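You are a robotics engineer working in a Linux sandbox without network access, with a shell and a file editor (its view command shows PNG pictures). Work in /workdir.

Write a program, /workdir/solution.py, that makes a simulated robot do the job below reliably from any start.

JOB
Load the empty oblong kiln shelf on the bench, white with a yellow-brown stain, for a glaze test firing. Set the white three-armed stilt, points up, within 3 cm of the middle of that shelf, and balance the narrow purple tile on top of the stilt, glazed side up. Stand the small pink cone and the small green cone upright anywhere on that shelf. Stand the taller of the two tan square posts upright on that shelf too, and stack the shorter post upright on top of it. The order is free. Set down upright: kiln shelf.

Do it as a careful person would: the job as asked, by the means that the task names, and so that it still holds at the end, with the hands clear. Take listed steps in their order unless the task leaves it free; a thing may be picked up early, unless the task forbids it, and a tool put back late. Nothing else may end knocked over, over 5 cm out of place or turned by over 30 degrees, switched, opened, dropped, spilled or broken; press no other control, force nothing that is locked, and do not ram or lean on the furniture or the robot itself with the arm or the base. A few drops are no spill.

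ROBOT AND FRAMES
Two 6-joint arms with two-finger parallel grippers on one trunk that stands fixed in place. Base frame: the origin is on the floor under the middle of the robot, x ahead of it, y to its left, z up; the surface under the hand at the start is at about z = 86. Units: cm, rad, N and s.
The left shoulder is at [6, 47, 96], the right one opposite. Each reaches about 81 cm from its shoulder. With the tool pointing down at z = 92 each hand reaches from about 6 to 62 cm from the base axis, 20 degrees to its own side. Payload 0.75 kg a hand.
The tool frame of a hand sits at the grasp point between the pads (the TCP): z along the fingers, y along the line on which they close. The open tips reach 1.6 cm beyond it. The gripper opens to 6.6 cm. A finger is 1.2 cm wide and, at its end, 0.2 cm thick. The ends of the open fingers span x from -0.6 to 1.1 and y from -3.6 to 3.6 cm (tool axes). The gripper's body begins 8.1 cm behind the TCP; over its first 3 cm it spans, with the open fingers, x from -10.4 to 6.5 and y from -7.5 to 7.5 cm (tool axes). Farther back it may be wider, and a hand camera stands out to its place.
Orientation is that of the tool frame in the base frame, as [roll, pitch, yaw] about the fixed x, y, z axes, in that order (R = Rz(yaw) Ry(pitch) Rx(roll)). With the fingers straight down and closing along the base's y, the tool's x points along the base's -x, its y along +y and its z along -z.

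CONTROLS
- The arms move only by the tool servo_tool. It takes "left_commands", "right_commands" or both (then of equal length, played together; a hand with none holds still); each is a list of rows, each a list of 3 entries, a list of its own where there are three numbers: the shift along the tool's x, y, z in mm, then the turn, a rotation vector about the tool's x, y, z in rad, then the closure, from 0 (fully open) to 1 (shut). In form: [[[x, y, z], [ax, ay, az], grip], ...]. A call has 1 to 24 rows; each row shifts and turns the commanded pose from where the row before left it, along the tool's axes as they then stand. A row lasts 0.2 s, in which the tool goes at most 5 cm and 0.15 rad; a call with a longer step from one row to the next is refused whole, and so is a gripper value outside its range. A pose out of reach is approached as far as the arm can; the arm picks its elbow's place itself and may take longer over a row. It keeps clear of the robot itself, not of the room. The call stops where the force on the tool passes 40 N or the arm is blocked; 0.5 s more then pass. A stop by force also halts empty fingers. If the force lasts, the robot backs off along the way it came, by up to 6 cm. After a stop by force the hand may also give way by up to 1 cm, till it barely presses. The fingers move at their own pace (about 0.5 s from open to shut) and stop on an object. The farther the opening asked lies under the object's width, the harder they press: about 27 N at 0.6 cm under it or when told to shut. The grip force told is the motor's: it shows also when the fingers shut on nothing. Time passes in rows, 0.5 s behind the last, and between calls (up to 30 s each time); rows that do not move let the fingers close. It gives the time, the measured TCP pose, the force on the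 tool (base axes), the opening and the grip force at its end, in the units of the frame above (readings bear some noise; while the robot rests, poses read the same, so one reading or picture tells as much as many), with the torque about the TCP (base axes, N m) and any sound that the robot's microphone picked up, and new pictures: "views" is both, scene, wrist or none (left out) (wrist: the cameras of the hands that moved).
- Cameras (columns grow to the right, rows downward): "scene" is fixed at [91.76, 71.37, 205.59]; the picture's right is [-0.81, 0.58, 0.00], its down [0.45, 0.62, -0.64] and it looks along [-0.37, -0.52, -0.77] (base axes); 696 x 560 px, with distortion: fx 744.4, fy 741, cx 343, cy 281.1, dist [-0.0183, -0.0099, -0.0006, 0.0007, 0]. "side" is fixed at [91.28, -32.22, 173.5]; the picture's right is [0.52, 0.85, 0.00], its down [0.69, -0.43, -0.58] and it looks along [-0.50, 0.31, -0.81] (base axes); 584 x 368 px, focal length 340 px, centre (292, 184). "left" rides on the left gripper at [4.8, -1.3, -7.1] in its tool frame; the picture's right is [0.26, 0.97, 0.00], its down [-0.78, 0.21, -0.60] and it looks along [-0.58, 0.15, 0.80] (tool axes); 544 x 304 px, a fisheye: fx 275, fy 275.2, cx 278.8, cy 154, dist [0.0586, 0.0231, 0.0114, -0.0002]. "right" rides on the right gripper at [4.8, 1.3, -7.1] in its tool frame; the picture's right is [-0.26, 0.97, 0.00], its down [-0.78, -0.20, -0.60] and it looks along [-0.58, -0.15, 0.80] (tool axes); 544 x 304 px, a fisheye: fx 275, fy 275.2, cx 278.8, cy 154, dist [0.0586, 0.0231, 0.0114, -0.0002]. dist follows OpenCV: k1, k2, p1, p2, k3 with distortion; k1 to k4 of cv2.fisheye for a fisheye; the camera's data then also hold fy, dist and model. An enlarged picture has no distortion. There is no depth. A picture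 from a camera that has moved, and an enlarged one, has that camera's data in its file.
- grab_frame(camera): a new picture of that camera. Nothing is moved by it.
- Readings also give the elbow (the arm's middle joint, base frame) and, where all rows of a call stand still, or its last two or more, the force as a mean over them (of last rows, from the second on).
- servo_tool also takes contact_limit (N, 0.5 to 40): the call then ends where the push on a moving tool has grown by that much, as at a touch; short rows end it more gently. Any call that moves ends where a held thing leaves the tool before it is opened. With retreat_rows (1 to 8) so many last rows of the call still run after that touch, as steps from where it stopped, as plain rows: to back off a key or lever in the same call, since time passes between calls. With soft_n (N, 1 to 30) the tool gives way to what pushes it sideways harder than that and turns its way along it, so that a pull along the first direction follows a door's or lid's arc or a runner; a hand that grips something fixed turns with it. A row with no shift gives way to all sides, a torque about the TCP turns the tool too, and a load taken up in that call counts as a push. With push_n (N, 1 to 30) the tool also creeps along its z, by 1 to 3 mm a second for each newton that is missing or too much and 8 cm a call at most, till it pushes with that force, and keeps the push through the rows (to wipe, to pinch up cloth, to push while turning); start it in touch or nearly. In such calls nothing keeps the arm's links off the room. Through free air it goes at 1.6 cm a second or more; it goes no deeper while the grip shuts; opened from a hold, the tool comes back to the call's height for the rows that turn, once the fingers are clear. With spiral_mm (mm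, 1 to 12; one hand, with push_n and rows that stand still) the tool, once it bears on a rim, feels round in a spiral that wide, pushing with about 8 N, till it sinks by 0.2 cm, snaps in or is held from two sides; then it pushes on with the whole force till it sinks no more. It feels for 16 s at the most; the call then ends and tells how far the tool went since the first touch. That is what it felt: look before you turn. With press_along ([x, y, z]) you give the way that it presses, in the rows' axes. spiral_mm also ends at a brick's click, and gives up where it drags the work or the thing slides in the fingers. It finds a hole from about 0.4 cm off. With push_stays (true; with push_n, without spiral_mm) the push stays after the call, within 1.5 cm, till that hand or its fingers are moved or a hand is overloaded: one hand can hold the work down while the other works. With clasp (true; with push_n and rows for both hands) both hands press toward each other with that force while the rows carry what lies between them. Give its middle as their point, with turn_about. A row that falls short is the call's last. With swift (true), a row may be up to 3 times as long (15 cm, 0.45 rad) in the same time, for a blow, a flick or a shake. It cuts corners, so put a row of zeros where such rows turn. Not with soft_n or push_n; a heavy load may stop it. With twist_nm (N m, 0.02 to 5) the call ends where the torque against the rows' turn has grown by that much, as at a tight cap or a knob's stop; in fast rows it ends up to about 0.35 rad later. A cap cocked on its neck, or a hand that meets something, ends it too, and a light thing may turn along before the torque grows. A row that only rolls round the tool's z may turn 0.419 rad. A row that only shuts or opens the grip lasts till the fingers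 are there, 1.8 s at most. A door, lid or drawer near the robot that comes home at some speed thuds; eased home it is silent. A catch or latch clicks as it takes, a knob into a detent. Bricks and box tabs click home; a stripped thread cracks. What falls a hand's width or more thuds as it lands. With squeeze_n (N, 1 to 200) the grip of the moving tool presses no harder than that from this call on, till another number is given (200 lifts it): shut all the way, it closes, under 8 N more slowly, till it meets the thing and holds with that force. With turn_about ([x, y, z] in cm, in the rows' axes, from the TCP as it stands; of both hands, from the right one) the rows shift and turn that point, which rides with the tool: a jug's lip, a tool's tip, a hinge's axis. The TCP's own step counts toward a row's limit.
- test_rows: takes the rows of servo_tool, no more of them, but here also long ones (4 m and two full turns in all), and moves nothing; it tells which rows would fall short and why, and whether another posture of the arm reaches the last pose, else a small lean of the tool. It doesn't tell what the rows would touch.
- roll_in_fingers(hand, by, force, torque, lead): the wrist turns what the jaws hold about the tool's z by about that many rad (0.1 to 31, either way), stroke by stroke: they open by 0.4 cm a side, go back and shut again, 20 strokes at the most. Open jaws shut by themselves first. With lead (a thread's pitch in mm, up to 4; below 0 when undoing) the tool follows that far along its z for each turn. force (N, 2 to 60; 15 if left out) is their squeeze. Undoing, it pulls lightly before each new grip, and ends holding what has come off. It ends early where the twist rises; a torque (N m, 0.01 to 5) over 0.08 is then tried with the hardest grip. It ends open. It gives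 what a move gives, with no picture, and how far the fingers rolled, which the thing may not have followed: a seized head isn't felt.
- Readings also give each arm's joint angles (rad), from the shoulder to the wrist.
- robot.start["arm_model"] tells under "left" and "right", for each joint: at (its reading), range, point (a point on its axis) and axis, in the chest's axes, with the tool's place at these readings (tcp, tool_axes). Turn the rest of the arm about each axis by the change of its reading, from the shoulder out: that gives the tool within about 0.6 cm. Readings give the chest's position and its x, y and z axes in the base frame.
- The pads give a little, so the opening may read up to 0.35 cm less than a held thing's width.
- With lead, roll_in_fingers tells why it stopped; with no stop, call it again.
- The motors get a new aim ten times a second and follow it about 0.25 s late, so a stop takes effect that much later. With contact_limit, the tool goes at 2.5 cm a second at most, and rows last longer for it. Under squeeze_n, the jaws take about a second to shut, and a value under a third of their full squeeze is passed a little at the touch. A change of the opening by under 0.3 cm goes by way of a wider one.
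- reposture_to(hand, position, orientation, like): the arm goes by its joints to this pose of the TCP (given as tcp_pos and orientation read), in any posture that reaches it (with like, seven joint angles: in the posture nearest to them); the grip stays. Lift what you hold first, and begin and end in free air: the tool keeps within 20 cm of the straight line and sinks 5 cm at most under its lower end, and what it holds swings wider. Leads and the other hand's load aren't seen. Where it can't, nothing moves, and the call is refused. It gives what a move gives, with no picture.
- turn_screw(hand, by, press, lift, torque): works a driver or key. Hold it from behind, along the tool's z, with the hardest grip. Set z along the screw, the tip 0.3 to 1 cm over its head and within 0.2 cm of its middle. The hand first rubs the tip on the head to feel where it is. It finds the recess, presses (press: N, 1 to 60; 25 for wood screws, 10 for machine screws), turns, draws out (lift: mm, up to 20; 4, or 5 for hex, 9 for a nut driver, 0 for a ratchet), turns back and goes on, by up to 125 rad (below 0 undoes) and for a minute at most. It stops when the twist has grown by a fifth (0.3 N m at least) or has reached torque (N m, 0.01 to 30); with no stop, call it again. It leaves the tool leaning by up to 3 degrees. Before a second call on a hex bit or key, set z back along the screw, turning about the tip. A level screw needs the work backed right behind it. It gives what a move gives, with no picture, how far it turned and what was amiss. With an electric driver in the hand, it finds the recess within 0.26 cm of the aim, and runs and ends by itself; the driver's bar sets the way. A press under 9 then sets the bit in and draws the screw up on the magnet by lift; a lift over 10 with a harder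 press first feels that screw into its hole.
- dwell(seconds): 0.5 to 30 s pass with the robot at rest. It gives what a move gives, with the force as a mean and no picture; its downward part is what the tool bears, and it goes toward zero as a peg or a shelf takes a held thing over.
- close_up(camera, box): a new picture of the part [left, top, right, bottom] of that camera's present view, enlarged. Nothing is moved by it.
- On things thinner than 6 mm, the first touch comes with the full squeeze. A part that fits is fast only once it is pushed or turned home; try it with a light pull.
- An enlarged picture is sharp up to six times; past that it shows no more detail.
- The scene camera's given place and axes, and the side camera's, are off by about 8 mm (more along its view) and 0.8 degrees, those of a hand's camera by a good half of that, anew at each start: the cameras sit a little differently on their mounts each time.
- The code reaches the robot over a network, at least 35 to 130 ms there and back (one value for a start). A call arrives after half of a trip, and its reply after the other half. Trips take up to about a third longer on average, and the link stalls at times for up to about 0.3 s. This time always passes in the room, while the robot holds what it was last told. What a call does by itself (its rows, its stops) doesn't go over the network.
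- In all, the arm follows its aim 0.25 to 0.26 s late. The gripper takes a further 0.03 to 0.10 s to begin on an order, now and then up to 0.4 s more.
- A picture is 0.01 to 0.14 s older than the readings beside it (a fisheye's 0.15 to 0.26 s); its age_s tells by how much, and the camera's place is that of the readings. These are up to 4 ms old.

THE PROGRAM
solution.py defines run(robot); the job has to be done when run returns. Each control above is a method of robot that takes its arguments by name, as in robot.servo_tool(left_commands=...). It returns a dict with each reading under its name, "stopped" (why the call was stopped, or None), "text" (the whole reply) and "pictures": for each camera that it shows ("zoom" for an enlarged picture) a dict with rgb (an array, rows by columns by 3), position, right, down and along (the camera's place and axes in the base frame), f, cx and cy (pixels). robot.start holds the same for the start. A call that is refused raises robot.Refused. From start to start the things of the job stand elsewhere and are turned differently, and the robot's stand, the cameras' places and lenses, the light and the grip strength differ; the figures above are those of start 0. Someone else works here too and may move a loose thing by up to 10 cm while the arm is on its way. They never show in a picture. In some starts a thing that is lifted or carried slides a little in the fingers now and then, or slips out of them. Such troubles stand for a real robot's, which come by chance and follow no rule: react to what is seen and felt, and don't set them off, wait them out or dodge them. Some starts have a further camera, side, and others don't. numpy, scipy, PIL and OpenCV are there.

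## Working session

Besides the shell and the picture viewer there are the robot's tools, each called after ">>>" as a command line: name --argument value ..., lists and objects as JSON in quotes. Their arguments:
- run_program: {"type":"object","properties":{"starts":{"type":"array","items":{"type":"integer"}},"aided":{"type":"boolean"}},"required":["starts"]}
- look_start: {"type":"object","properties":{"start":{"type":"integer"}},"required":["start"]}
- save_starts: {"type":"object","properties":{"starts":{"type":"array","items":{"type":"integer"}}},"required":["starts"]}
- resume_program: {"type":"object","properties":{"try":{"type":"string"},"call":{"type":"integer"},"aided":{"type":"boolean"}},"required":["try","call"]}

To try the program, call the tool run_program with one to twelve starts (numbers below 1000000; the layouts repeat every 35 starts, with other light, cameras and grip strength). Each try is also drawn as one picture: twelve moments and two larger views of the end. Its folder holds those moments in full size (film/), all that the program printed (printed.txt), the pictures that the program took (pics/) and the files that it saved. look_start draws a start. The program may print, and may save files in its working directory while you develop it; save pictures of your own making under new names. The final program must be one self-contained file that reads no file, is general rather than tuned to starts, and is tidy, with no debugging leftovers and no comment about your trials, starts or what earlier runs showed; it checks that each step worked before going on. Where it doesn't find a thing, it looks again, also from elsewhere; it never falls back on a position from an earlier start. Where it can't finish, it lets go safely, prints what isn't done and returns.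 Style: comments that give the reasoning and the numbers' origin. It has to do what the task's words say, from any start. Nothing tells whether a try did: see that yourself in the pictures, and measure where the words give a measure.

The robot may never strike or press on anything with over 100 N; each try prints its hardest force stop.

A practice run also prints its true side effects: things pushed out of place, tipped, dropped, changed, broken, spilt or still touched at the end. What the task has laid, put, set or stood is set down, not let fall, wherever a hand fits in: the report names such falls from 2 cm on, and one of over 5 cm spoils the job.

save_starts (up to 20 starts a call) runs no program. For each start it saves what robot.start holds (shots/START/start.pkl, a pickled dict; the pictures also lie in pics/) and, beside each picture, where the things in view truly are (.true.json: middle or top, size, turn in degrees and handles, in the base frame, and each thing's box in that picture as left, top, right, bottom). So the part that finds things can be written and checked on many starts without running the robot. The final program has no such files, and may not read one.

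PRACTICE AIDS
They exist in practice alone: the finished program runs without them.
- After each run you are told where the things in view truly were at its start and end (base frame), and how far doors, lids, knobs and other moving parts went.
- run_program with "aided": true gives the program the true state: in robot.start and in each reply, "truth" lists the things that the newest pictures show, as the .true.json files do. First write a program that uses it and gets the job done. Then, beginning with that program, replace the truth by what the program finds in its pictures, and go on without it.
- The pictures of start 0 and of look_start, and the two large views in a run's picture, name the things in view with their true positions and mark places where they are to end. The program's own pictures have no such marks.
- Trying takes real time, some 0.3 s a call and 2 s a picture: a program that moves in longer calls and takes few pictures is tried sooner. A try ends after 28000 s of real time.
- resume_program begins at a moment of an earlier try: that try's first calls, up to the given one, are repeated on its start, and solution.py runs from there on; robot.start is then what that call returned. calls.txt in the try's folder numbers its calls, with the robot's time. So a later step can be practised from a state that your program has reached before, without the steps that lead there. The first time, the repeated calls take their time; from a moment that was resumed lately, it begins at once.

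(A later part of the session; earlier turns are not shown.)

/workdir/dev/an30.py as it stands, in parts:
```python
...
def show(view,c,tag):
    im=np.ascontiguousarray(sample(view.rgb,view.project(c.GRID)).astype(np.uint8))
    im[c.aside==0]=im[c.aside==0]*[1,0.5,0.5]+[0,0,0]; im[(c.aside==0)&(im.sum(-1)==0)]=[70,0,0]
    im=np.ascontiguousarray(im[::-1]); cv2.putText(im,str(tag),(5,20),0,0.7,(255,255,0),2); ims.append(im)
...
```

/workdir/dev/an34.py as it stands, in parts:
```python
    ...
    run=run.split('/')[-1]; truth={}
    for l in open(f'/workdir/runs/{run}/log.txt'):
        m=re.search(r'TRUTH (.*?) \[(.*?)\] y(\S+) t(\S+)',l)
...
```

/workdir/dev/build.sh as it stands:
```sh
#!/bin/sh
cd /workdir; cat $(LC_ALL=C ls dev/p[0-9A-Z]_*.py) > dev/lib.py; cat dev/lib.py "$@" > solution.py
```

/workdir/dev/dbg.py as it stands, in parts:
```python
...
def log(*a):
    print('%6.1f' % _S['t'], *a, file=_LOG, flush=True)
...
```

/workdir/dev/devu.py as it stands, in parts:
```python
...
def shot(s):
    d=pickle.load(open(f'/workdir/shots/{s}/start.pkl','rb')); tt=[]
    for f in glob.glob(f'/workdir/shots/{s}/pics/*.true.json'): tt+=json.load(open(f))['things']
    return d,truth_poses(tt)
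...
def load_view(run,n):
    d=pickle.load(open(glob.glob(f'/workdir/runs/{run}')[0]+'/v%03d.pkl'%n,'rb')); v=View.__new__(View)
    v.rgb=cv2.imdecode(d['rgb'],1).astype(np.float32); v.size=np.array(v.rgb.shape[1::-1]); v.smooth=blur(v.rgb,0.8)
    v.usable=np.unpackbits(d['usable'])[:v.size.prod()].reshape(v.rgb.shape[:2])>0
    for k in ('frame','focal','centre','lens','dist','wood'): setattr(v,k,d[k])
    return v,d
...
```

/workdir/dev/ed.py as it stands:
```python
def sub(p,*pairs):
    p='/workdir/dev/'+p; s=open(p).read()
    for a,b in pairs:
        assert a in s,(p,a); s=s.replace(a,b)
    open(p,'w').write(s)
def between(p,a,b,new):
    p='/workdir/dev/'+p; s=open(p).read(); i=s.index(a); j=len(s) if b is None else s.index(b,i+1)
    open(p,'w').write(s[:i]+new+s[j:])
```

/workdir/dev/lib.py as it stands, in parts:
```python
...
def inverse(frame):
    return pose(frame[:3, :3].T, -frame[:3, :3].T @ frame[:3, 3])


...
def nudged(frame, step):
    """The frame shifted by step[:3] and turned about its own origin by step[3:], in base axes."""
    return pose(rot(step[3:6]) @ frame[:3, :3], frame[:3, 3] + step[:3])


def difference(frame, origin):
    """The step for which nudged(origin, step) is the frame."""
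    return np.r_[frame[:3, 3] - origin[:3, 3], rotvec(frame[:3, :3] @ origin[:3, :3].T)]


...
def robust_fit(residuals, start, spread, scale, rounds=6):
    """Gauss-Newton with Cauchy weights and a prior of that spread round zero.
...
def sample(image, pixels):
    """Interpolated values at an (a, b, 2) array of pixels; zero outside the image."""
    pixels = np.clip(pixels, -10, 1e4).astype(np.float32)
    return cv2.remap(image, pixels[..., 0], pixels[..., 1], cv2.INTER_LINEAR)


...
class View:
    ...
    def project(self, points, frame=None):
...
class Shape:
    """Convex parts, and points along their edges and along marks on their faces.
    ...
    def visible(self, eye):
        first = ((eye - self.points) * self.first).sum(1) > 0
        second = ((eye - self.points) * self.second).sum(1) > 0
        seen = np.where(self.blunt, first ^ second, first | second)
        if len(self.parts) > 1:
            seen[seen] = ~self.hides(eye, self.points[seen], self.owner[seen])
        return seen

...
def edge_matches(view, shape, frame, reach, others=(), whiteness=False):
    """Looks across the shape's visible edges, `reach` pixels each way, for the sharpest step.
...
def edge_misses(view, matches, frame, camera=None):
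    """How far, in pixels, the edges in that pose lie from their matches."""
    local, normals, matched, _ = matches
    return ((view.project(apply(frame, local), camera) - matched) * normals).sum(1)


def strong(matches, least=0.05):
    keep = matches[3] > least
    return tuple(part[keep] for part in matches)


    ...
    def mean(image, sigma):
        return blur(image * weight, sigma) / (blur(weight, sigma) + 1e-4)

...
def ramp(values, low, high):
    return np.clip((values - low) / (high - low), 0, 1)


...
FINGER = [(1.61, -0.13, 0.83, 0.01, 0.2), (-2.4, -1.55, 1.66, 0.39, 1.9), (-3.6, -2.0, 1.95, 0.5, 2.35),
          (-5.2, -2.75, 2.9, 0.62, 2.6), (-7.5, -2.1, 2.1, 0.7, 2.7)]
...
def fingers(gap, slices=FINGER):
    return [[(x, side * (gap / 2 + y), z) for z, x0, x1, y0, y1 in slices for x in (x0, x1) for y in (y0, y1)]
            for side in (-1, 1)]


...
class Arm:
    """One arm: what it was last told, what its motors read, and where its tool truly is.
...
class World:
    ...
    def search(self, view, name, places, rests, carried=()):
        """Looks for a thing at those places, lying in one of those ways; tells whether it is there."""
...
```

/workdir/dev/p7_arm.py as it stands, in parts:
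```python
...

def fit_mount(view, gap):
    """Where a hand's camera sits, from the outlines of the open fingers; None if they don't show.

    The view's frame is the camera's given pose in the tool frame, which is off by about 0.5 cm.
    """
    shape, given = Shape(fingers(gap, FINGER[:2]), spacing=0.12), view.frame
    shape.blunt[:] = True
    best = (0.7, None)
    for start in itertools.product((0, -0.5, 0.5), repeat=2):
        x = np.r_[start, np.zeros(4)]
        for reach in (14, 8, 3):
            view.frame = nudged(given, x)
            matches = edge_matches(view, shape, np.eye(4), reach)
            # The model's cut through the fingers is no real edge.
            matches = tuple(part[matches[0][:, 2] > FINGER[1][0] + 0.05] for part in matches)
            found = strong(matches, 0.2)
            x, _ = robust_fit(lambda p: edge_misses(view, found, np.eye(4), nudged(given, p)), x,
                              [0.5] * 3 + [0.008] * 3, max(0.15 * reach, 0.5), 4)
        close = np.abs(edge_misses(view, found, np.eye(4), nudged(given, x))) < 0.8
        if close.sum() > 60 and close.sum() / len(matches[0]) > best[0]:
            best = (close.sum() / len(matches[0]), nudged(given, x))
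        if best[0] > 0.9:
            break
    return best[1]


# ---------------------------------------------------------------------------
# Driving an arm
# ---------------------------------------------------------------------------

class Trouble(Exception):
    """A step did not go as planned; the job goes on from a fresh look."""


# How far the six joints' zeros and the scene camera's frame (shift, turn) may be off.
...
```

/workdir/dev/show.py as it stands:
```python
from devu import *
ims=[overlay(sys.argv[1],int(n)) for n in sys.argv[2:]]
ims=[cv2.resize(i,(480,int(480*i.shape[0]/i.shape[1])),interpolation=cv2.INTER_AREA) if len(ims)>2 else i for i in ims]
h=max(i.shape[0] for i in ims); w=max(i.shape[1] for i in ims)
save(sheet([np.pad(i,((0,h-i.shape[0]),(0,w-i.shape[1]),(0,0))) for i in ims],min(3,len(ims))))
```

View /workdir/dev/v1.png

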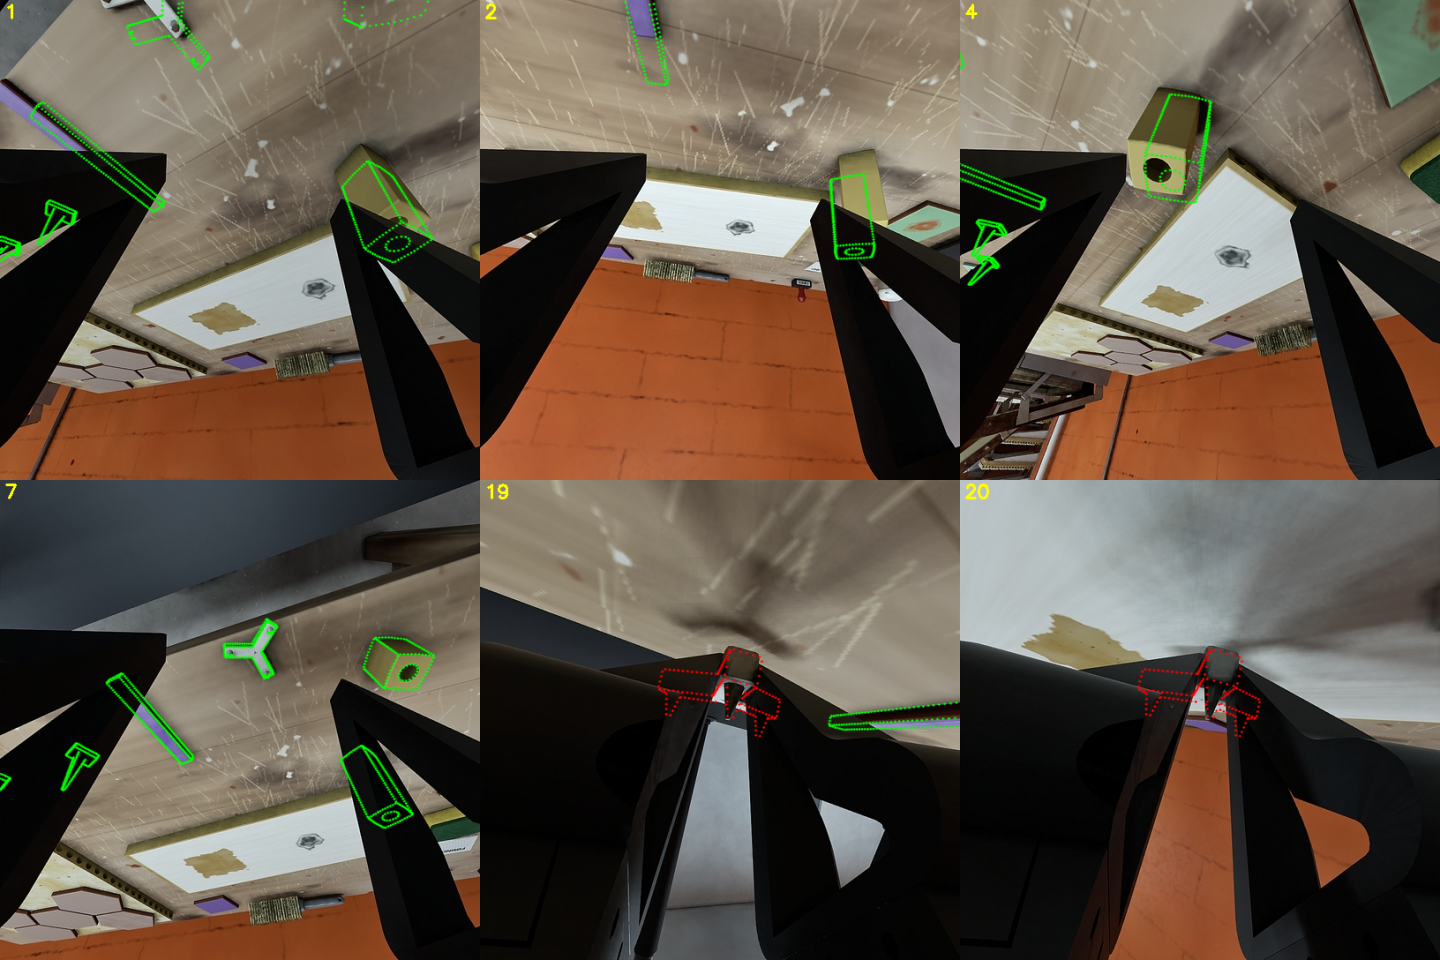

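```bash
cd /workdir/dev && OMP_NUM_THREADS=1 python show.py 015_start1592 1 2 3 9 12 16; sed -n 45,58p ../runs/015_start1592/log.txt | cut -c1-170; grep "look left" ../runs/015_start1592/log.txt | cut -c1-120 | head -20
cat > an35.py <<'EOF'
from devu import *
class R: pass
d,T=shot(0); r=R(); r.start=d
def mount_dbg(view,gap):
    shape, given = Shape(fingers(gap, FINGER[:2]), spacing=0.12), view.frame
    shape.blunt[:] = True; out=[]
    for start in itertools.product((0, -0.5, 0.5), repeat=2):
        x = np.r_[start, np.zeros(4)]
        for reach in (14, 8, 3):
            view.frame = nudged(given, x)
            matches = edge_matches(view, shape, np.eye(4), reach)
            matches = tuple(part[matches[0][:, 2] > FINGER[1][0] + 0.05] for part in matches)
            found = strong(matches, 0.2)
            x, _ = robust_fit(lambda p: edge_misses(view, found, np.eye(4), nudged(given, p)), x,[0.5] * 3 + [0.008] * 3, max(0.15 * reach, 0.5), 4)
        close = np.abs(edge_misses(view, found, np.eye(4), nudged(given, x))) < 0.8
        out.append((close.sum()/len(matches[0]),close.sum(),len(matches[0]),x*[1,1,1,57,57,57]))
    return max(out,key=lambda o:o[0])
for run in sys.argv[1:]:
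  for n in range(1,8):
    v,dd=load_view(run,n); v.usable[:]=True
    if dd['tag']!='look': continue
    hand=[l.split()[2] for l in open(f'/workdir/runs/{run}/log.txt') if ' look ' in l and 'v%03d'%n in l][0]
    v.frame=Arm(r,hand).given_mount
    print(run,n,hand,*mount_dbg(v,6.62))
EOF
OMP_NUM_THREADS=1 timeout 300 python an35.py 015_start1555 015_start1592
```

```text
 166.1   scene v013 c64
 166.1   scene v014 c65 [27.52 -1.57 88.  ]
 166.1    search pink cone (29.66 -1.34 86.00 y94) 0.5s
 166.1    check pink cone True q0.13 s1.00 [2.15 0.23 0.  ] [-0.   -0.   -1.49] 
 166.1 PLAN stilt 4.5 1s left (38.19 6.93 86.00 y110) -> (65.15 18.46 88.20 y105) lean 41 at [-1.05 -1.82  0.51] c65
 166.1   gap 3.6 -> 3.58 c65
 178.7   look left v015 c70 was off [-0.34 -0.83 -0.  ] [ 0.49 -0.2  -0.47] deg sd 0.01 
 178.7    check stilt True q0.96 s1.00 [ 0.1  -0.04  0.  ] [ 0.   -0.   -0.42] 
 181.7   move left [38.34  6.88 92.01] first [ 0.09  0.07 -0.1 ] miss [ 0.09  0.07 -0.1 ] 0.2 deg calls 1 lead [0. 0. 0. 0. 0. 0.]
 184.1   move left [39.74  6.62 88.2 ] first [ 0.09 -0.05  0.09] miss [ 0.09 -0.05  0.09] 0.3 deg calls 1 lead [0. 0. 0. 0. 0. 0.]
 184.9   look left v016 c74 was off [-0.06  0.   -0.04] [0.01 0.02 0.1 ] deg sd 0.03 
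 184.9    search stilt False 1.2s
 184.9    check stilt False q0.17 s1.00 [0. 0. 0.] [0. 0. 0.] LOST
 184.9 TROUBLE the stilt is not where it was c74
  40.7   look left v001 c22 was off [-0.61  1.43  1.5 ] [-2.84  3.94 -1.51] deg sd 0.02 
  45.9   look left v002 c25 was off [-0.42 -0.72 -0.21] [ 0.73 -0.38 -0.79] deg sd 0.02 
  50.9   look left v003 c28 was off [ 0.13  1.39 -0.33] [-0.16  0.08  0.16] deg sd 0.03 
 100.5   look left v009 c49 NOT LOCATED 
 138.0   look left v012 c59 NOT LOCATED 
 178.7   look left v015 c70 was off [-0.34 -0.83 -0.  ] [ 0.49 -0.2  -0.47] deg sd 0.01 
 184.9   look left v016 c74 was off [-0.06  0.   -0.04] [0.01 0.02 0.1 ] deg sd 0.03 
 213.3   look left v019 c85 was off [ 0.11 -0.03  0.14] [-0.04  0.08  0.02] deg sd 0.01 
 219.0   look left v020 c89 was off [ 0.01  0.01 -0.01] [0.03 0.03 0.1 ] deg sd 0.02 
 257.7   look left v023 c109 was off [-0.17  0.   -0.22] [ 0.11 -0.18 -0.08] deg sd 0.01 
 264.2   look left v024 c113 was off [-0.07 -0.04  0.02] [-0.08 -0.06  0.3 ] deg sd 0.05 
 291.8   look left v027 c123 was off [1.34 0.   0.7 ] [0.1  0.13 0.45] deg sd 0.02 
 298.2   look left v028 c127 was off [-0.05  0.02  0.  ] [-0.04  0.05  0.01] deg sd 0.02 
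 312.3   look left v029 c137 was off [0.04 0.04 0.02] [-0.06  0.04  0.01] deg sd 0.02 
 324.6   look left v030 c141 was off [-0.52 -0.21 -0.35] [0.68 0.56 0.19] deg sd 0.02 
 336.0   look left v031 c148 was off [-0.02  0.02 -0.01] [0.24 0.2  0.1 ] deg sd 0.01 
 363.4   look left v034 c158 was off [ 0.72  0.84 -0.15] [-0.44  0.49 -0.91] deg sd 0.01 
 373.6   look left v035 c165 was off [ 0.13 -0.05  0.03] [ 0.07  0.04 -0.17] deg sd 0.01 
 388.3   look left v036 c175 was off [0.06 0.05 0.02] [ 0.11  0.14 -0.21] deg sd 0.01 
 400.4   look left v037 c179 NOT LOCATED 
015_start1555 1 left 0.5 83 166 [-0.33  0.34 -1.26  0.36 -0.34 -0.16]
015_start1555 2 left 0.536144578313253 89 166 [-0.34  0.32 -1.29  0.26 -0.24 -0.24]
015_start1555 3 left 0.536144578313253 89 166 [-0.42  0.25 -1.02  0.21 -0.26 -0.41]
015_start1555 4 left 0.7228915662650602 120 166 [-0.87 -0.19  0.46 -0.14 -0.6  -1.68]
015_start1555 5 left 0.7317073170731707 120 164 [-0.89 -0.2   0.46 -0.28 -0.45 -1.65]
015_start1555 6 left 0.4939759036144578 82 166 [-0.53  0.16 -0.63  0.3  -0.43 -0.65]
015_start1555 7 left 1.0 166 166 [-0.9   0.12  0.13  0.48 -0.03  0.4 ]
015_start1592 1 left 0.9879518072289156 164 166 [ 0.74 -0.54 -0.72  0.16 -0.13 -0.07]
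015_start1592 2 left 0.9819277108433735 163 166 [ 0.73 -0.51 -0.72  0.24 -0.03  0.03]
015_start1592 3 left 1.0 166 166 [ 0.73 -0.56 -0.73  0.03 -0.09 -0.15]
015_start1592 4 right 1.0 164 164 [-0.78 -0.12  0.27 -0.1  -0.54  0.14]
015_start1592 5 right 1.0 163 163 [-0.79 -0.12  0.28 -0.06 -0.49  0.14]
015_start1592 6 right 0.5548780487804879 91 164 [-0.65  0.08  0.31  0.34 -1.05  1.92]
```

View /workdir/dev/v.png

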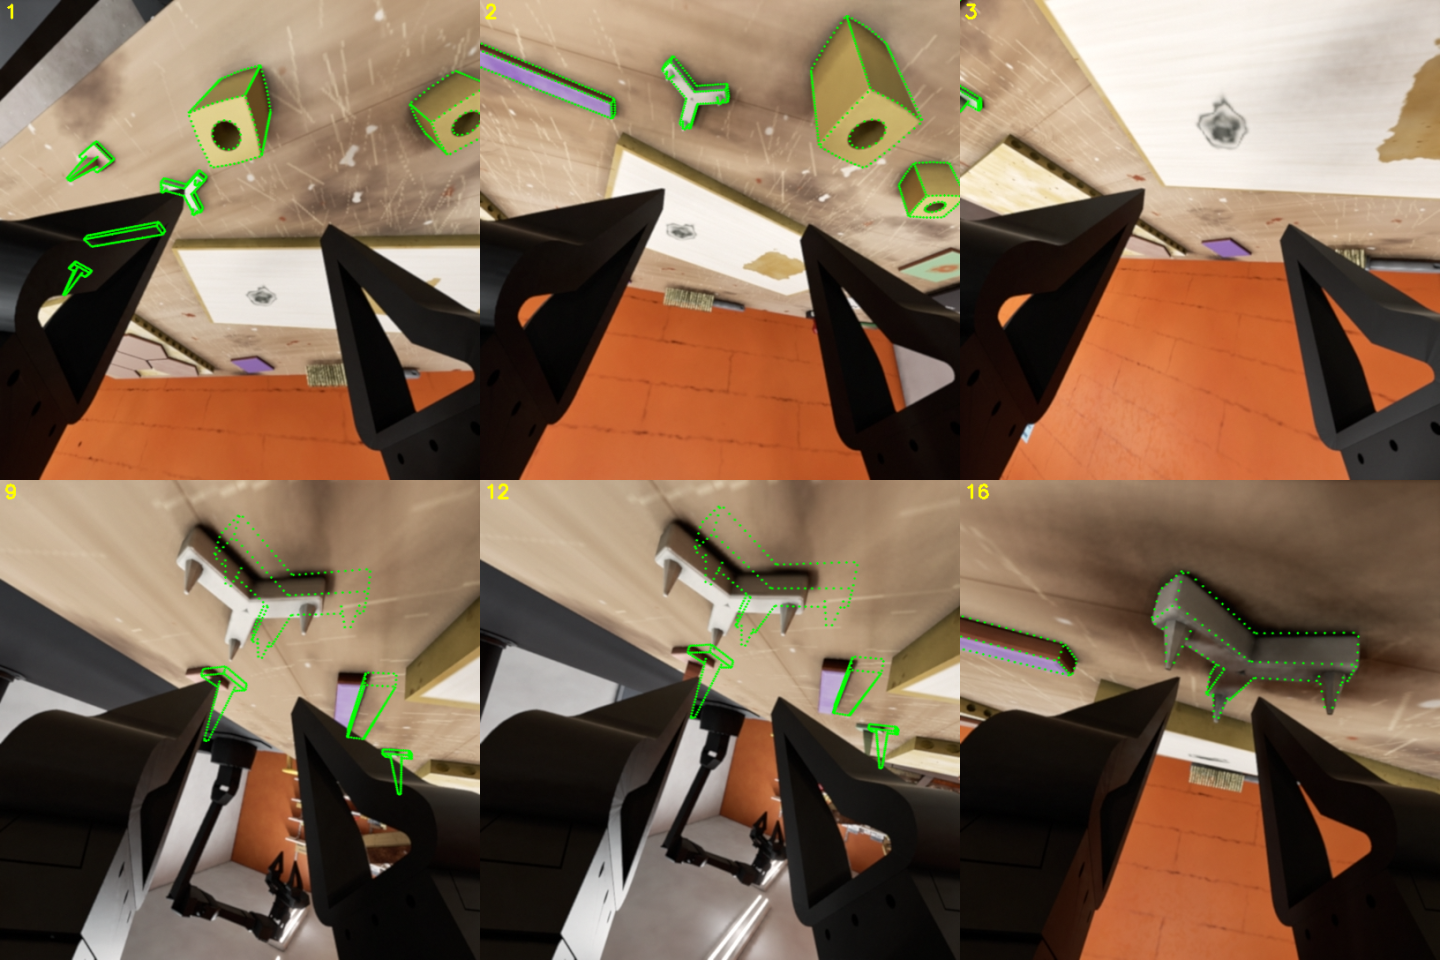

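```bash
cd /workdir && sed -n 88,97p runs/015_start1592/calls.txt | cut -c1-200; sed -n 52,60p runs/015_start1814/calls.txt | cut -c1-200
cat > solution.py <<'EOF'
import cv2, numpy as np
def run(robot):
    s=robot.start
    def p(r): print(r['time_s'], r.get('stopped'), r['left_force'], r['left_moment'], r['left_joint angles'], r['left_finger_gap'], r['left_finger_force'], r['left_tcp_pos'])
    p(s)
    def save(n,r,k='zoom'): cv2.imwrite(n+'.png', r['pictures'][k]['rgb'][...,::-1])
    save('a', robot.close_up(camera='left', box=[60,0,484,304]))
    for cam in ('scene','side'):
        if cam in ('scene',) or 'side' in str(s['text']) or True:
            try:
                pic=robot.grab_frame(camera=cam)['pictures'][cam]
            except robot.Refused: continue
            d=np.array(s['left_tcp_pos'])+[-3,0,3]-pic['position']; z=d@pic['along']
            u=pic['cx']+pic['f']*(d@pic['right'])/z; v=pic['cy']+pic['f']*(d@pic['down'])/z; h=18*pic['f']/z
            save(cam, robot.close_up(camera=cam, box=[int(u-h),int(v-h),int(u+h),int(v+h)]))
    for g in (0.5,0.55,0.6,0.65,0.7,0.8,1.0):
        p(robot.servo_tool(left_commands=[[[0,0,0],[0,0,0],g]]*3))
    save('b', robot.close_up(camera='left', box=[60,0,484,304]))
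EOF
```

```text
88 219.0 s servo_tool
89 219.1 s close_up
90 222.5 s servo_tool
91 223.7 s servo_tool
92 224.8 s servo_tool
93 226.0 s servo_tool
94 227.2 s servo_tool
95 228.1 s servo_tool
96 229.4 s servo_tool
97 233.0 s servo_tool
52 106.4 s close_up
53 109.1 s servo_tool
54 110.2 s servo_tool
55 111.4 s servo_tool
56 112.6 s servo_tool
57 113.7 s servo_tool
58 114.5 s servo_tool
59 115.8 s servo_tool
60 119.4 s servo_tool
```

>>> resume_program --try "015_start1592" --call 94

```text
start 1592: the program ran to its end; ended at 235 s after 13 calls; force stops 1, the hardest at 40 N; side effects: stilt is still touched; picture: runs/016_start1592/film.png
truly, at the start (base frame, cm): kiln stilt middle [37.7, 6.0, 87.2], turned -131.0 degrees; half kiln shelf top [65.0, 18.0, 88.2], turned -109.0 degrees; liner tile middle [40.8, -9.4, 86.5], turned -99.0 degrees; firing cone middle [29.6, -1.7, 87.1], turned 94.0 degrees; guard cone middle [44.8, -27.1, 87.1], turned 13.0 degrees; kiln post middle [31.7, 18.7, 91.1], turned 79.0 degrees; short kiln post middle [40.0, 34.7, 88.5], turned -161.0 degrees; firing cone tip middle [29.6, -1.6, 89.5], turned to 0.0 degrees (shut 0.0, open 95.0); guard cone tip middle [44.9, -27.1, 89.5], turned to 0.0 degrees (shut 0.0, open 95.0); half kiln shelf middle [65.0, 18.0, 87.1], turned -109.0 degrees
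truly, at the end (base frame, cm): kiln stilt middle [37.8, 6.1, 87.2], turned -128.0 degrees; half kiln shelf top [65.0, 18.0, 88.2], turned -109.0 degrees; liner tile middle [40.8, -9.4, 86.5], turned -99.0 degrees; firing cone middle [29.6, -1.7, 87.1], turned 94.0 degrees; guard cone middle [44.8, -27.1, 87.1], turned 13.0 degrees; kiln post middle [31.7, 18.7, 91.1], turned 79.0 degrees; short kiln post middle [40.0, 34.7, 88.5], turned -161.0 degrees; firing cone tip middle [29.6, -1.6, 89.5], turned to 0.0 degrees (shut 0.0, open 95.0); half kiln shelf middle [65.0, 18.0, 87.1], turned -109.0 degrees; guard cone tip middle [44.9, -27.1, 89.5], turned to 0.0 degrees (shut 0.0, open 95.0)
truly, parts that move: firing cone tip turns from 0 (shut) to 95 (open) degrees: 0 at the start, 0 to 0 on the way, 0 at the end; guard cone tip turns from 0 (shut) to 95 (open) degrees: 0 at the start, 0 to 0 on the way, 0 at the end; kitchen scale tare button slides from 0 (shut) to 2 (open) mm: -0 at the start, -0 to -0 on the way, -0 at the end
226.4 None [-5.6, -4.6, 23.2] [0.96, 0.23, 0.65] [1.072, 0.515, 0.0, 1.59, -0.791, 0.716, 1.386] 3.68 1.2 [40.05, 3.95, 88.32]
228.2 None [-9.2, 4.2, 21.4] [0.5, 0.1, 0.2] [1.07, 0.515, 0.0, 1.59, -0.789, 0.716, 1.384] 3.34 2.8 [40.12, 4.06, 88.32]
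229.3 None [-12.2, 9.7, 20.7] [0.28, 0.05, 0.02] [1.068, 0.513, 0.0, 1.59, -0.787, 0.719, 1.382] 3.03 3.2 [40.16, 4.15, 88.33]
230.5 None [-7.4, 0.0, 23.6] [0.98, 0.29, 0.66] [1.068, 0.513, 0.0, 1.592, -0.794, 0.719, 1.389] 2.72 3.5 [40.19, 4.21, 88.32]
231.7 None [-11.8, 11.7, 21.4] [0.25, 0.02, 0.01] [1.066, 0.513, 0.0, 1.592, -0.792, 0.719, 1.382] 2.45 3.7 [40.23, 4.3, 88.32]
233.1 None [-7.3, 0.5, 23.5] [0.9, 0.22, 0.6] [1.065, 0.511, 0.0, 1.595, -0.792, 0.717, 1.384] 2.18 3.7 [40.26, 4.36, 88.29]
233.9 stopped in row 1 (left hand): the force on the tool passed its limit at 40 N (the readings are from after the stop); the commanded pose is now the measured one [1.3, -0.9, 1.8] [0.0, 0.01, 0.08] [1.063, 0.51, 0.0, 1.595, -0.796, 0.719, 1.391] 1.48 0.5 [40.45, 4.51, 88.39]
235.3 None [-0.6, 2.2, 0.4] [-0.26, -0.07, -0.27] [1.063, 0.51, 0.0, 1.595, -0.792, 0.717, 1.384] 1.07 32.9 [40.41, 4.46, 88.37]
```

>>> resume_program --try "015_start1814" --call 57

```text
start 1814: the program ran to its end; ended at 122 s after 13 calls; force stops 1, the hardest at 40 N; side effects: stilt is still touched; picture: runs/017_start1814/film.png
truly, at the start (base frame, cm): kiln stilt middle [29.2, 22.8, 87.2], turned 179.0 degrees; half kiln shelf top [70.6, 6.7, 88.2], turned 92.0 degrees; liner tile middle [38.8, -0.1, 86.5], turned -64.0 degrees; firing cone middle [30.0, -18.5, 87.1], turned 83.0 degrees; guard cone middle [40.9, -25.1, 87.1], turned 108.0 degrees; kiln post middle [49.8, 23.8, 91.1], turned 163.0 degrees; short kiln post middle [36.3, 39.4, 88.5], turned -17.0 degrees; firing cone tip middle [30.0, -18.4, 89.5], turned to 0.0 degrees (shut 0.0, open 95.0); guard cone tip middle [40.9, -25.0, 89.5], turned to 0.0 degrees (shut 0.0, open 95.0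)
truly, at the end (base frame, cm): kiln stilt middle [29.2, 22.8, 87.2], turned 178.0 degrees; half kiln shelf top [70.6, 6.7, 88.2], turned 92.0 degrees; liner tile middle [38.8, -0.1, 86.5], turned -64.0 degrees; firing cone middle [30.0, -18.5, 87.1], turned 83.0 degrees; guard cone middle [40.9, -25.1, 87.1], turned 108.0 degrees; kiln post middle [49.8, 23.8, 91.1], turned 163.0 degrees; short kiln post middle [36.3, 39.4, 88.5], turned -17.0 degrees; firing cone tip middle [30.0, -18.4, 89.5], turned to 0.0 degrees (shut 0.0, open 95.0)
truly, parts that move: firing cone tip turns from 0 (shut) to 95 (open) degrees: 0 at the start, 0 to 0 on the way, 0 at the end; guard cone tip turns from 0 (shut) to 95 (open) degrees: 0 at the start, 0 to 0 on the way, 0 at the end; kitchen scale tare button slides from 0 (shut) to 2 (open) mm: -0 at the start, -0 to -0 on the way, -0 at the end
113.2 None [-12.4, -4.0, 14.8] [0.03, -0.13, -0.02] [1.356, 0.059, 0.0, 2.494, -1.264, 0.897, 2.396] 3.54 0.0 [26.37, 23.43, 87.65]
114.7 None [-11.2, -5.6, 13.4] [0.08, -0.14, 0.12] [1.354, 0.058, 0.0, 2.494, -1.262, 0.897, 2.396] 3.54 6.6 [26.38, 23.45, 87.66]
116.1 None [-10.6, -4.9, 14.6] [0.12, -0.16, 0.2] [1.354, 0.058, 0.0, 2.494, -1.26, 0.897, 2.395] 3.17 5.6 [26.41, 23.49, 87.66]
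117.5 None [-10.9, -0.8, 15.2] [0.06, -0.17, -0.06] [1.353, 0.058, 0.0, 2.494, -1.258, 0.897, 2.395] 2.8 5.9 [26.43, 23.53, 87.66]
118.8 None [-9.9, 0.0, 14.3] [-0.04, -0.1, -0.13] [1.351, 0.058, 0.0, 2.494, -1.257, 0.897, 2.395] 2.52 6.9 [26.45, 23.54, 87.67]
120.2 None [-10.8, 0.5, 14.8] [-0.05, 0.01, -0.07] [1.351, 0.058, 0.0, 2.492, -1.257, 0.897, 2.393] 2.23 6.5 [26.44, 23.58, 87.66]
121.0 stopped in row 1 (left hand): the force on the tool passed its limit at 40 N (the readings are from after the stop); the commanded pose is now the measured one [-4.9, 0.8, 3.2] [-0.07, 0.07, -0.13] [1.351, 0.058, 0.0, 2.492, -1.255, 0.899, 2.388] 1.54 0.1 [26.45, 23.62, 87.67]
122.3 None [-0.2, -3.5, -0.1] [0.1, -0.09, 0.17] [1.351, 0.056, 0.0, 2.494, -1.257, 0.899, 2.391] 1.12 29.3 [26.46, 23.61, 87.68]
```

```bash
cd /workdir && sh dev/build.sh dev/dbg.py; ls runs/016_start1592 runs/017_start1814; python - <<'EOF'
import cv2,numpy as np,os
rows=[]
for r in ('016_start1592','017_start1814'):
    ims=[cv2.resize(cv2.imread(f'runs/{r}/{n}.png'),(500,500)) if os.path.exists(f'runs/{r}/{n}.png') else np.zeros((500,500,3),np.uint8) for n in ('a','scene','side')]
    rows.append(np.hstack(ims))
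cv2.imwrite('dev/v.png',np.vstack(rows))
EOF
```

```text
runs/016_start1592:
a.png
b.png
calls.txt
film
film.png
pics
printed.txt
scene.png
side.png
solution.py

runs/017_start1814:
a.png
b.png
calls.txt
film
film.png
pics
printed.txt
scene.png
side.png
solution.py
```

View /workdir/dev/v.png

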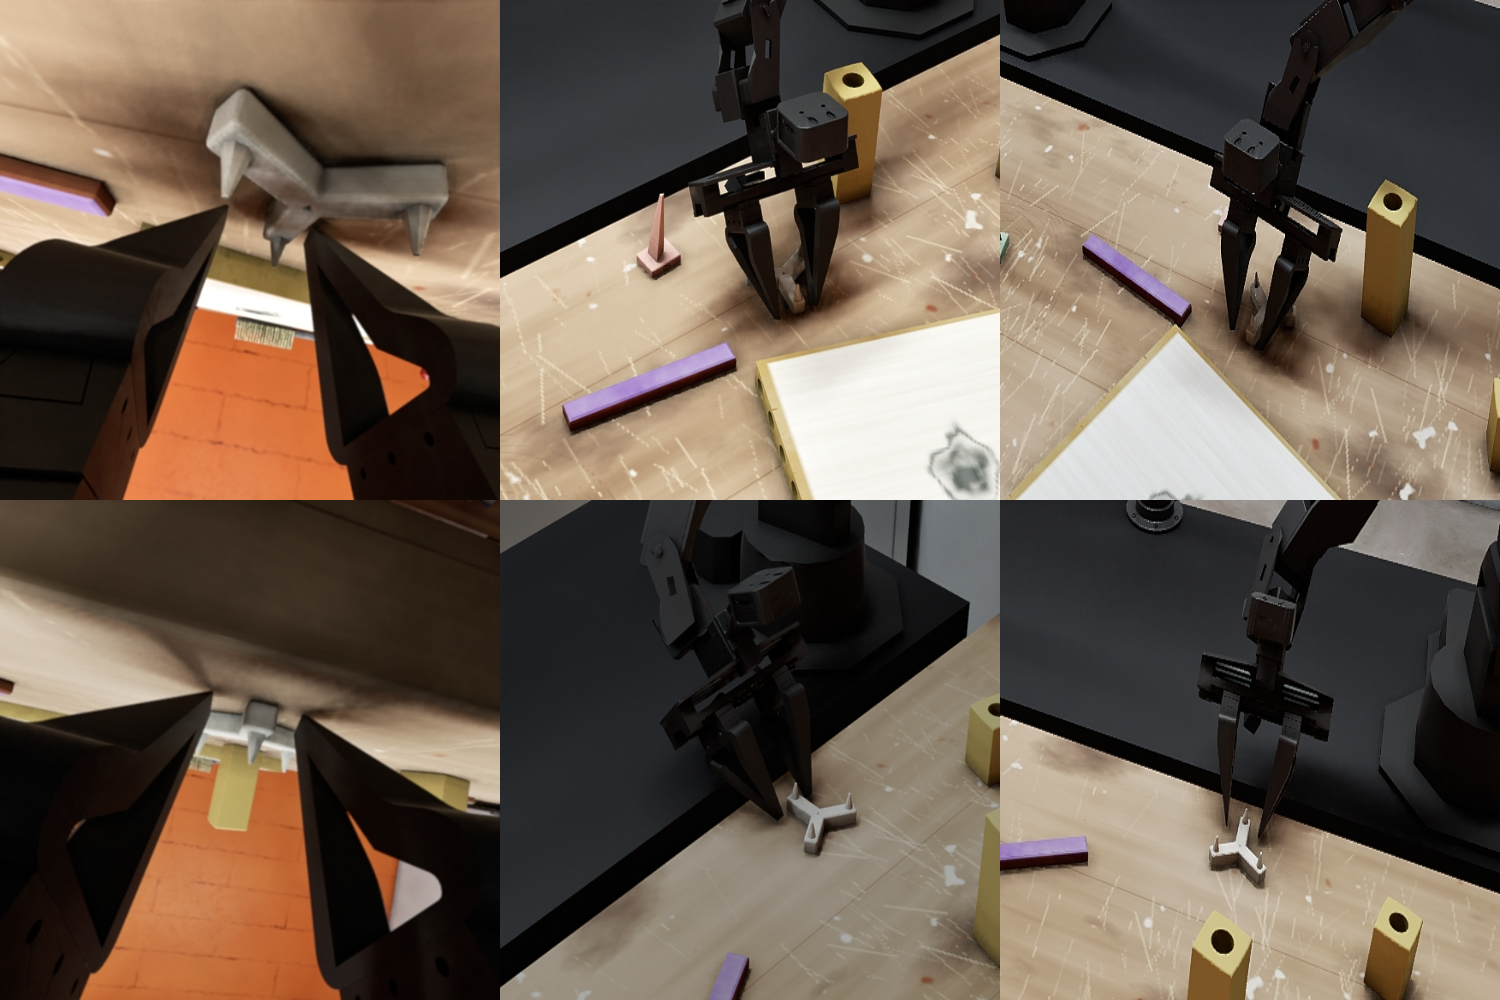

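```bash
cd /workdir/dev && cat > an36.py <<'EOF'
from devu import *
import re
class R: pass
d,T=shot(0); r=R(); r.start=d
G={h:Arm(r,h).given_mount for h in ('left','right')}
for run in sorted(glob.glob('/workdir/runs/01[45]_*')):
    run=run.split('/')[-1]; seen={}; offs={'left':[],'right':[]}
    for l in open(f'/workdir/runs/{run}/log.txt'):
        m=re.search(r'look (\w+) v(\d+)',l)
        if m:
            hand,n=m[1],int(m[2]); o=re.search(r'was off \[(.*?)\]',l)
            offs[hand].append(np.linalg.norm(np.array(o[1].split(),float)) if o else np.nan)
        if 'in hand' in l and hand not in seen:
            v,dd=load_view(run,n); seen[hand]=difference(inverse(dd['held'][2])@v.frame,G[hand])*[1,1,1,57,57,57]
    print(run[9:],*['%s %s off %.2f/%.2f n%d'%(h[0],x,np.nanmean(offs[h][3:]),np.nanmax(offs[h][3:]),np.isnan(offs[h]).sum()) for h,x in sorted(seen.items())])
EOF
OMP_NUM_THREADS=1 timeout 300 python an36.py; cat ../runs/015_start1592/pics/000_left.json | head -c 700; echo; cat ../shots/0/pics/000_left.json | head -c 700
```

```text
1000 r [-0.23 -0.05  0.31  0.11  0.01  0.4 ] off 0.07/0.27 n0
1037 l [ 1.06 -0.1  -0.49 -0.01  0.24  0.25] off 0.08/0.26 n0 r [-0.35  0.08  0.78 -0.09  0.03  0.23] off 0.08/0.13 n0
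1074 l [ 0.21  0.24 -1.16  0.01  0.09 -0.48] off 0.10/0.37 n0 r [-0.09 -0.07  0.5  -0.03  0.43 -0.09] off 0.04/0.08 n0
1111 l [ 0.08  0.04 -0.    0.03  0.2   0.36] off 0.06/0.20 n0 r [-0.2  -0.26  1.01 -0.02  0.15  0.19] off 0.06/0.14 n0
1148 l [-0.4  -0.06  0.88 -0.04 -0.    0.68] off 0.09/0.18 n0 r [ 0.63  0.    0.6  -0.05  0.06  0.2 ] off 0.06/0.25 n0
1185 l [-0.48  0.1   0.07 -0.55 -0.77  0.06] off 0.06/0.14 n0 r [ 0.6   0.26 -0.77  0.2  -0.17  0.35] off 0.07/0.12 n0
1222 l [ 0.16 -0.16  0.22 -0.08 -0.55 -0.06] off 0.10/0.26 n0 r [-0.4  -0.26  0.59 -0.08  0.19 -0.18] off 0.09/0.18 n0
1259 l [ 0.15  0.19 -0.29  0.02  0.42  0.14] off 0.07/0.33 n0 r [-0.02  0.05  0.38 -0.07  0.28  0.07] off 0.04/0.07 n0
1296 l [ 0.1  -0.2  -0.44 -0.08 -0.13 -0.27] off 0.07/0.32 n0 r [ 0.31  0.16  0.02 -0.22 -0.35  0.27] off 0.09/0.20 n0
1333 l [ 0.34  0.02 -0.33  0.11  0.02 -0.46] off 0.07/0.19 n0 r [ 0.16  0.43 -0.59  0.23 -0.04 -0.04] off 0.08/0.14 n0
1370 l [-0.12  0.11  0.12  0.14 -0.59  0.2 ] off 0.09/0.35 n0 r [-0.34 -0.28  0.08  0.15  0.7   0.22] off 0.05/0.10 n0
1407 l [ 0.07 -0.45 -0.6   0.48 -0.42 -0.16] off 0.11/0.38 n0 r [-0.12  0.72 -0.64 -0.21 -0.08  0.37] off 0.07/0.16 n0
1444 r [-0.07 -0.38  0.42  0.05  0.11  0.33] off 0.07/0.21 n0
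1481 l [ 0.11  0.26  0.04 -0.32  0.07  0.2 ] off 0.08/0.20 n0 r [0.34 0.41 0.28 0.22 0.26 0.01] off 0.08/0.29 n0
1518 l [-0.21  0.18  0.28 -0.16  0.58 -0.21] off 0.08/0.28 n0 r [-0.04  0.18 -0.19  0.52 -0.08 -0.14] off 0.10/0.22 n0
1555 l [-0.88 -0.23  0.47 -0.3  -0.46 -1.82] off 0.26/1.84 n6 r [-0.47 -0.17  0.39 -0.09  0.43 -0.05] off 0.10/0.22 n0
1592 l [ 0.06 -1.08  0.72 -0.7   0.   -2.64] off 0.38/1.73 n3 r [-0.79 -0.09  0.34 -0.02 -0.58  0.35] off 0.15/0.38 n0
1629 l [-0.09 -0.12  0.18  0.22  0.03 -0.11] off 0.07/0.22 n0
1666 l [ 0.29 -0.1  -0.13 -0.06 -0.17  0.04] off 0.09/0.38 n0 r [ 0.22  0.76 -0.56 -0.23 -0.59 -0.29] off 0.07/0.17 n0
1703 l [ 0.29 -0.25  0.01  0.    0.34 -0.06] off 0.08/0.16 n0 r [ 0.21  0.27 -0.26 -0.23 -0.02 -0.03] off 0.05/0.10 n0
1740 r [-0.16 -0.13  0.44  0.42  0.   -0.04] off 0.05/0.19 n0
1777 l [ 0.15  0.18  0.26 -0.22 -0.08 -0.06] off 0.05/0.10 n0 r [-0.4  -0.16  0.52  0.63  0.16 -0.1 ] off 0.04/0.08 n0
1814 l [-0.06  0.11 -0.09 -0.18  0.26 -0.26] off 0.07/0.26 n0 r [ 0.05  0.1  -0.75  0.16  0.17 -0.24] off 0.06/0.18 n0
1851 l [-0.12  0.17 -0.28 -0.07  0.34  0.12] off 0.11/0.29 n0 r [-0.11 -0.34 -0.38 -0.29  0.02 -0.04] off 0.09/0.21 n0
{"position": [26.38, 15.77, 116.37], "right": [-0.2546, 0.967, 0.0109], "down": [0.7814, 0.1991, 0.5915], "along": [0.5698, 0.1591, -0.8062], "f": 275.0, "cx": 278.8, "cy": 154.0, "fy": 275.2, "dist": [0.0586, 0.0231, 0.0114, -0.0002], "model": "fisheye", "age_s": 0.259}
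{"position": [25.7, 16.71, 116.52], "right": [-0.2549, 0.9669, 0.0085], "down": [0.7802, 0.2005, 0.5925], "along": [0.5713, 0.1577, -0.8055], "f": 275.0, "cx": 278.8, "cy": 154.0, "fy": 275.2, "dist": [0.0586, 0.0231, 0.0114, -0.0002], "model": "fisheye", "age_s": 0.23}
```

```bash
cd /workdir/dev && python - <<'EOF'
from ed import *
between('p7_arm.py','def fit_mount','# -----','''def fit_mount(view, gap):
    """Where a hand's camera sits, from the outlines of the open fingers; None if they don't show.

    The view's frame is the camera's given pose in the tool frame, which may be off by over a centimetre.
    """
    shape, given = Shape(fingers(gap, FINGER[:2]), spacing=0.12), view.frame
    shape.blunt[:] = True
    # The model's cut through the fingers is no real edge.
    cut = FINGER[1][0] + 0.05
    seen = shape.visible(given[:3, 3]) & (shape.points[:, 2] > cut)
    points, outward = shape.points[seen], np.cross(shape.tangents[seen], shape.points[seen] - given[:3, 3])
    outward *= 0.12 * np.sign((outward * (shape.first + shape.second)[seen]).sum(1, keepdims=True)) / np.linalg.norm(
        outward, axis=1, keepdims=True)
    # A rough search first, for the shifts that put black just inside the outline and light just outside.
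    shifts = np.array(list(itertools.product(np.arange(-1.8, 1.81, 0.18), repeat=3)))
    level = np.log(view.smooth.max(-1) + 25)
    inside, outside = (sample(level, view.project(points + side * outward - shifts[:, None])) for side in (-1, 1))
    best = (0.85, None)
    for shift in shifts[np.argsort(-ramp(outside - inside, 0, 0.6).mean(1))[[0, 3, 8, 20]]]:
        x = np.r_[shift, np.zeros(3)]
        for reach in (7, 5, 3):
            view.frame = nudged(given, x)
            matches = edge_matches(view, shape, np.eye(4), reach)
            matches = tuple(part[matches[0][:, 2] > cut] for part in matches)
            found = strong(matches, 0.2)
            x, _ = robust_fit(lambda p: edge_misses(view, found, np.eye(4), nudged(given, p)), x,
                              [0.5] * 3 + [0.008] * 3, max(0.15 * reach, 0.5), 4)
        share = (np.abs(edge_misses(view, found, np.eye(4), nudged(given, x))) < 0.8).sum() / len(points)
        if share > best[0]:
            best = (share, nudged(given, x))
    return best[1]


''')
EOF
sh build.sh dev/dbg.py; cat > an35.py <<'EOF'
from devu import *
import re
class R: pass
d,T=shot(0); r=R(); r.start=d
G={h:Arm(r,h).given_mount for h in ('left','right')}
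for run in sorted(glob.glob('/workdir/runs/01[1245]_*')):
    run=run.split('/')[-1]; res={'left':[],'right':[]}; t=time.time()
    if not glob.glob(f'/workdir/runs/{run}/v001.pkl'): continue
    for l in open(f'/workdir/runs/{run}/log.txt'):
        if 'PLAN' in l: break
        m=re.search(r'gap 6.6 -> (\S+)',l)
        if m: gap=float(m[1])
        m=re.search(r'look (\w+) v(\d+)',l)
        if m:
            v,dd=load_view(run,int(m[2])); v.usable[:]=True; v.frame=G[m[1]]; f=fit_mount(v,gap)
            res[m[1]].append(np.full(6,np.nan) if f is None else difference(f,G[m[1]])*[1,1,1,57,57,57])
    print(run,*['%s %s ptp %.2f %.2f miss %d/%d'%(h[0],np.nanmean(x,0)[:3],(np.nanmax(x,0)-np.nanmin(x,0))[:3].max(),(np.nanmax(x,0)-np.nanmin(x,0))[3:].max(),np.isnan(x)[:,0].sum(),len(x)) for h,x in res.items()],'%.1fs'%(time.time()-t))
EOF
OMP_NUM_THREADS=1 timeout 500 python an35.py
```

```text
011_start142 l [-0.6  -0.49  0.49] ptp 0.02 0.10 miss 0/3 r [ 0.13  0.37 -0.29] ptp 0.02 0.09 miss 0/3 4.8s
011_start216 l [-0.03 -0.29 -0.18] ptp 0.03 0.11 miss 0/3 r [ 0.58 -0.06 -0.62] ptp 0.03 0.14 miss 0/3 4.6s
011_start290 l [ 0.06 -0.47  0.15] ptp 0.03 0.20 miss 0/3 r [ 0.39 -0.14  0.03] ptp 0.05 0.18 miss 0/3 4.2s
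011_start364 l [ 0.7  -0.04 -0.36] ptp 0.05 0.18 miss 0/3 r [-0.82 -0.5   0.86] ptp 0.08 0.41 miss 0/3 5.1s
011_start401 l [ 0.16 -0.44 -0.41] ptp 0.04 0.22 miss 0/3 r [ 0.08 -0.02 -0.1 ] ptp 0.03 0.12 miss 0/4 5.1s
012_start105 l [-0.33 -0.11  0.6 ] ptp 0.04 0.20 miss 0/4 r [-0.17 -0.03  0.09] ptp 0.02 0.10 miss 0/3 5.3s
012_start142 l [-0.6  -0.49  0.49] ptp 0.02 0.10 miss 0/3 r [ 0.13  0.37 -0.29] ptp 0.02 0.09 miss 0/3 5.0s
012_start216 l [-0.03 -0.29 -0.18] ptp 0.03 0.10 miss 0/3 r [ 0.58 -0.06 -0.62] ptp 0.03 0.14 miss 0/3 4.5s
012_start253 l [ 0.38 -0.19 -0.49] ptp 0.02 0.13 miss 0/3 r [-0.05 -0.06 -0.3 ] ptp 0.03 0.13 miss 0/3 4.4s
012_start364 l [ 0.7  -0.04 -0.36] ptp 0.05 0.17 miss 0/3 r [-0.82 -0.5   0.86] ptp 0.07 0.41 miss 0/3 4.7s
014_start1000 l [ 0.17 -0.41  0.02] ptp 0.04 0.20 miss 0/3 r [-0.24 -0.06  0.3 ] ptp 0.05 0.31 miss 0/3 4.4s
014_start1037 l [ 1.05 -0.1  -0.49] ptp 0.05 0.20 miss 0/3 r [-0.35  0.1   0.8 ] ptp 0.04 0.21 miss 0/3 4.5s
014_start1074 l [ 0.19  0.22 -1.16] ptp 0.05 0.21 miss 0/3 r [-0.1  -0.05  0.52] ptp 0.04 0.17 miss 0/3 4.7s
014_start1111 l [0.07 0.03 0.02] ptp 0.05 0.18 miss 0/3 r [-0.2  -0.25  1.02] ptp 0.02 0.11 miss 0/3 5.0s
014_start1148 l [-0.4  -0.07  0.89] ptp 0.02 0.10 miss 0/3 r [0.63 0.01 0.61] ptp 0.03 0.15 miss 0/3 4.3s
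014_start1185 l [-0.49  0.09  0.07] ptp 0.05 0.25 miss 0/3 r [ 0.6   0.3  -0.74] ptp 0.09 0.35 miss 0/3 4.3s
014_start1222 l [ 0.15 -0.16  0.22] ptp 0.03 0.18 miss 0/3 r [-0.41 -0.25  0.6 ] ptp 0.03 0.13 miss 0/3 4.8s
014_start1259 l [ 0.14  0.17 -0.28] ptp 0.06 0.25 miss 0/3 r [-0.02  0.08  0.4 ] ptp 0.05 0.21 miss 0/3 4.6s
014_start1296 l [ 0.09 -0.22 -0.44] ptp 0.05 0.22 miss 0/3 r [0.3  0.21 0.04] ptp 0.07 0.28 miss 0/3 4.3s
014_start1333 l [ 0.34  0.01 -0.32] ptp 0.03 0.15 miss 0/3 r [ 0.16  0.45 -0.57] ptp 0.04 0.15 miss 0/3 5.2s
014_start1370 l [-0.13  0.12  0.13] ptp 0.04 0.22 miss 0/3 r [-0.36 -0.25  0.09] ptp 0.05 0.23 miss 0/3 5.0s
014_start1407 l [ 0.05 -0.45 -0.58] ptp 0.04 0.24 miss 0/3 r [-0.14  0.72 -0.65] ptp 0.04 0.20 miss 0/3 4.7s
015_start1444 l [ 0.43 -0.39 -0.23] ptp 0.03 0.15 miss 0/3 r [-0.08 -0.38  0.42] ptp 0.02 0.12 miss 0/3 4.4s
015_start1481 l [0.11 0.25 0.05] ptp 0.04 0.17 miss 0/3 r [0.33 0.41 0.29] ptp 0.03 0.17 miss 0/3 4.8s
015_start1518 l [-0.22  0.17  0.28] ptp 0.02 0.09 miss 0/3 r [-0.05  0.19 -0.17] ptp 0.03 0.18 miss 0/3 4.5s
015_start1555 l [-0.9   0.11  0.11] ptp 0.03 0.18 miss 0/9 r [-0.47 -0.16  0.4 ] ptp 0.03 0.13 miss 0/3 9.3s
015_start1592 l [ 0.72 -0.53 -0.69] ptp 0.06 0.22 miss 0/3 r [-0.81 -0.12  0.32] ptp 0.02 0.12 miss 0/3 4.6s
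015_start1629 l [-0.09 -0.14  0.19] ptp 0.05 0.23 miss 0/3 r [0.22 0.25 0.14] ptp 0.05 0.20 miss 0/3 4.4s
015_start1666 l [ 0.29 -0.12 -0.12] ptp 0.03 0.17 miss 0/3 r [ 0.22  0.78 -0.53] ptp 0.05 0.25 miss 0/3 4.4s
015_start1703 l [ 0.29 -0.26  0.03] ptp 0.03 0.15 miss 0/3 r [ 0.21  0.28 -0.25] ptp 0.01 0.06 miss 0/3 4.5s
015_start1740 l [0.01 0.14 0.01] ptp 0.04 0.18 miss 0/3 r [-0.16 -0.13  0.44] ptp 0.02 0.16 miss 0/3 4.3s
015_start1777 l [0.14 0.16 0.28] ptp 0.04 0.20 miss 0/3 r [-0.4  -0.15  0.53] ptp 0.02 0.11 miss 0/3 4.4s
015_start1814 l [-0.07  0.11 -0.09] ptp 0.02 0.13 miss 0/3 r [ 0.05  0.11 -0.74] ptp 0.01 0.07 miss 0/3 4.3s
015_start1851 l [-0.14  0.17 -0.27] ptp 0.03 0.19 miss 0/3 r [-0.12 -0.33 -0.37] ptp 0.03 0.13 miss 0/3 4.0s
```

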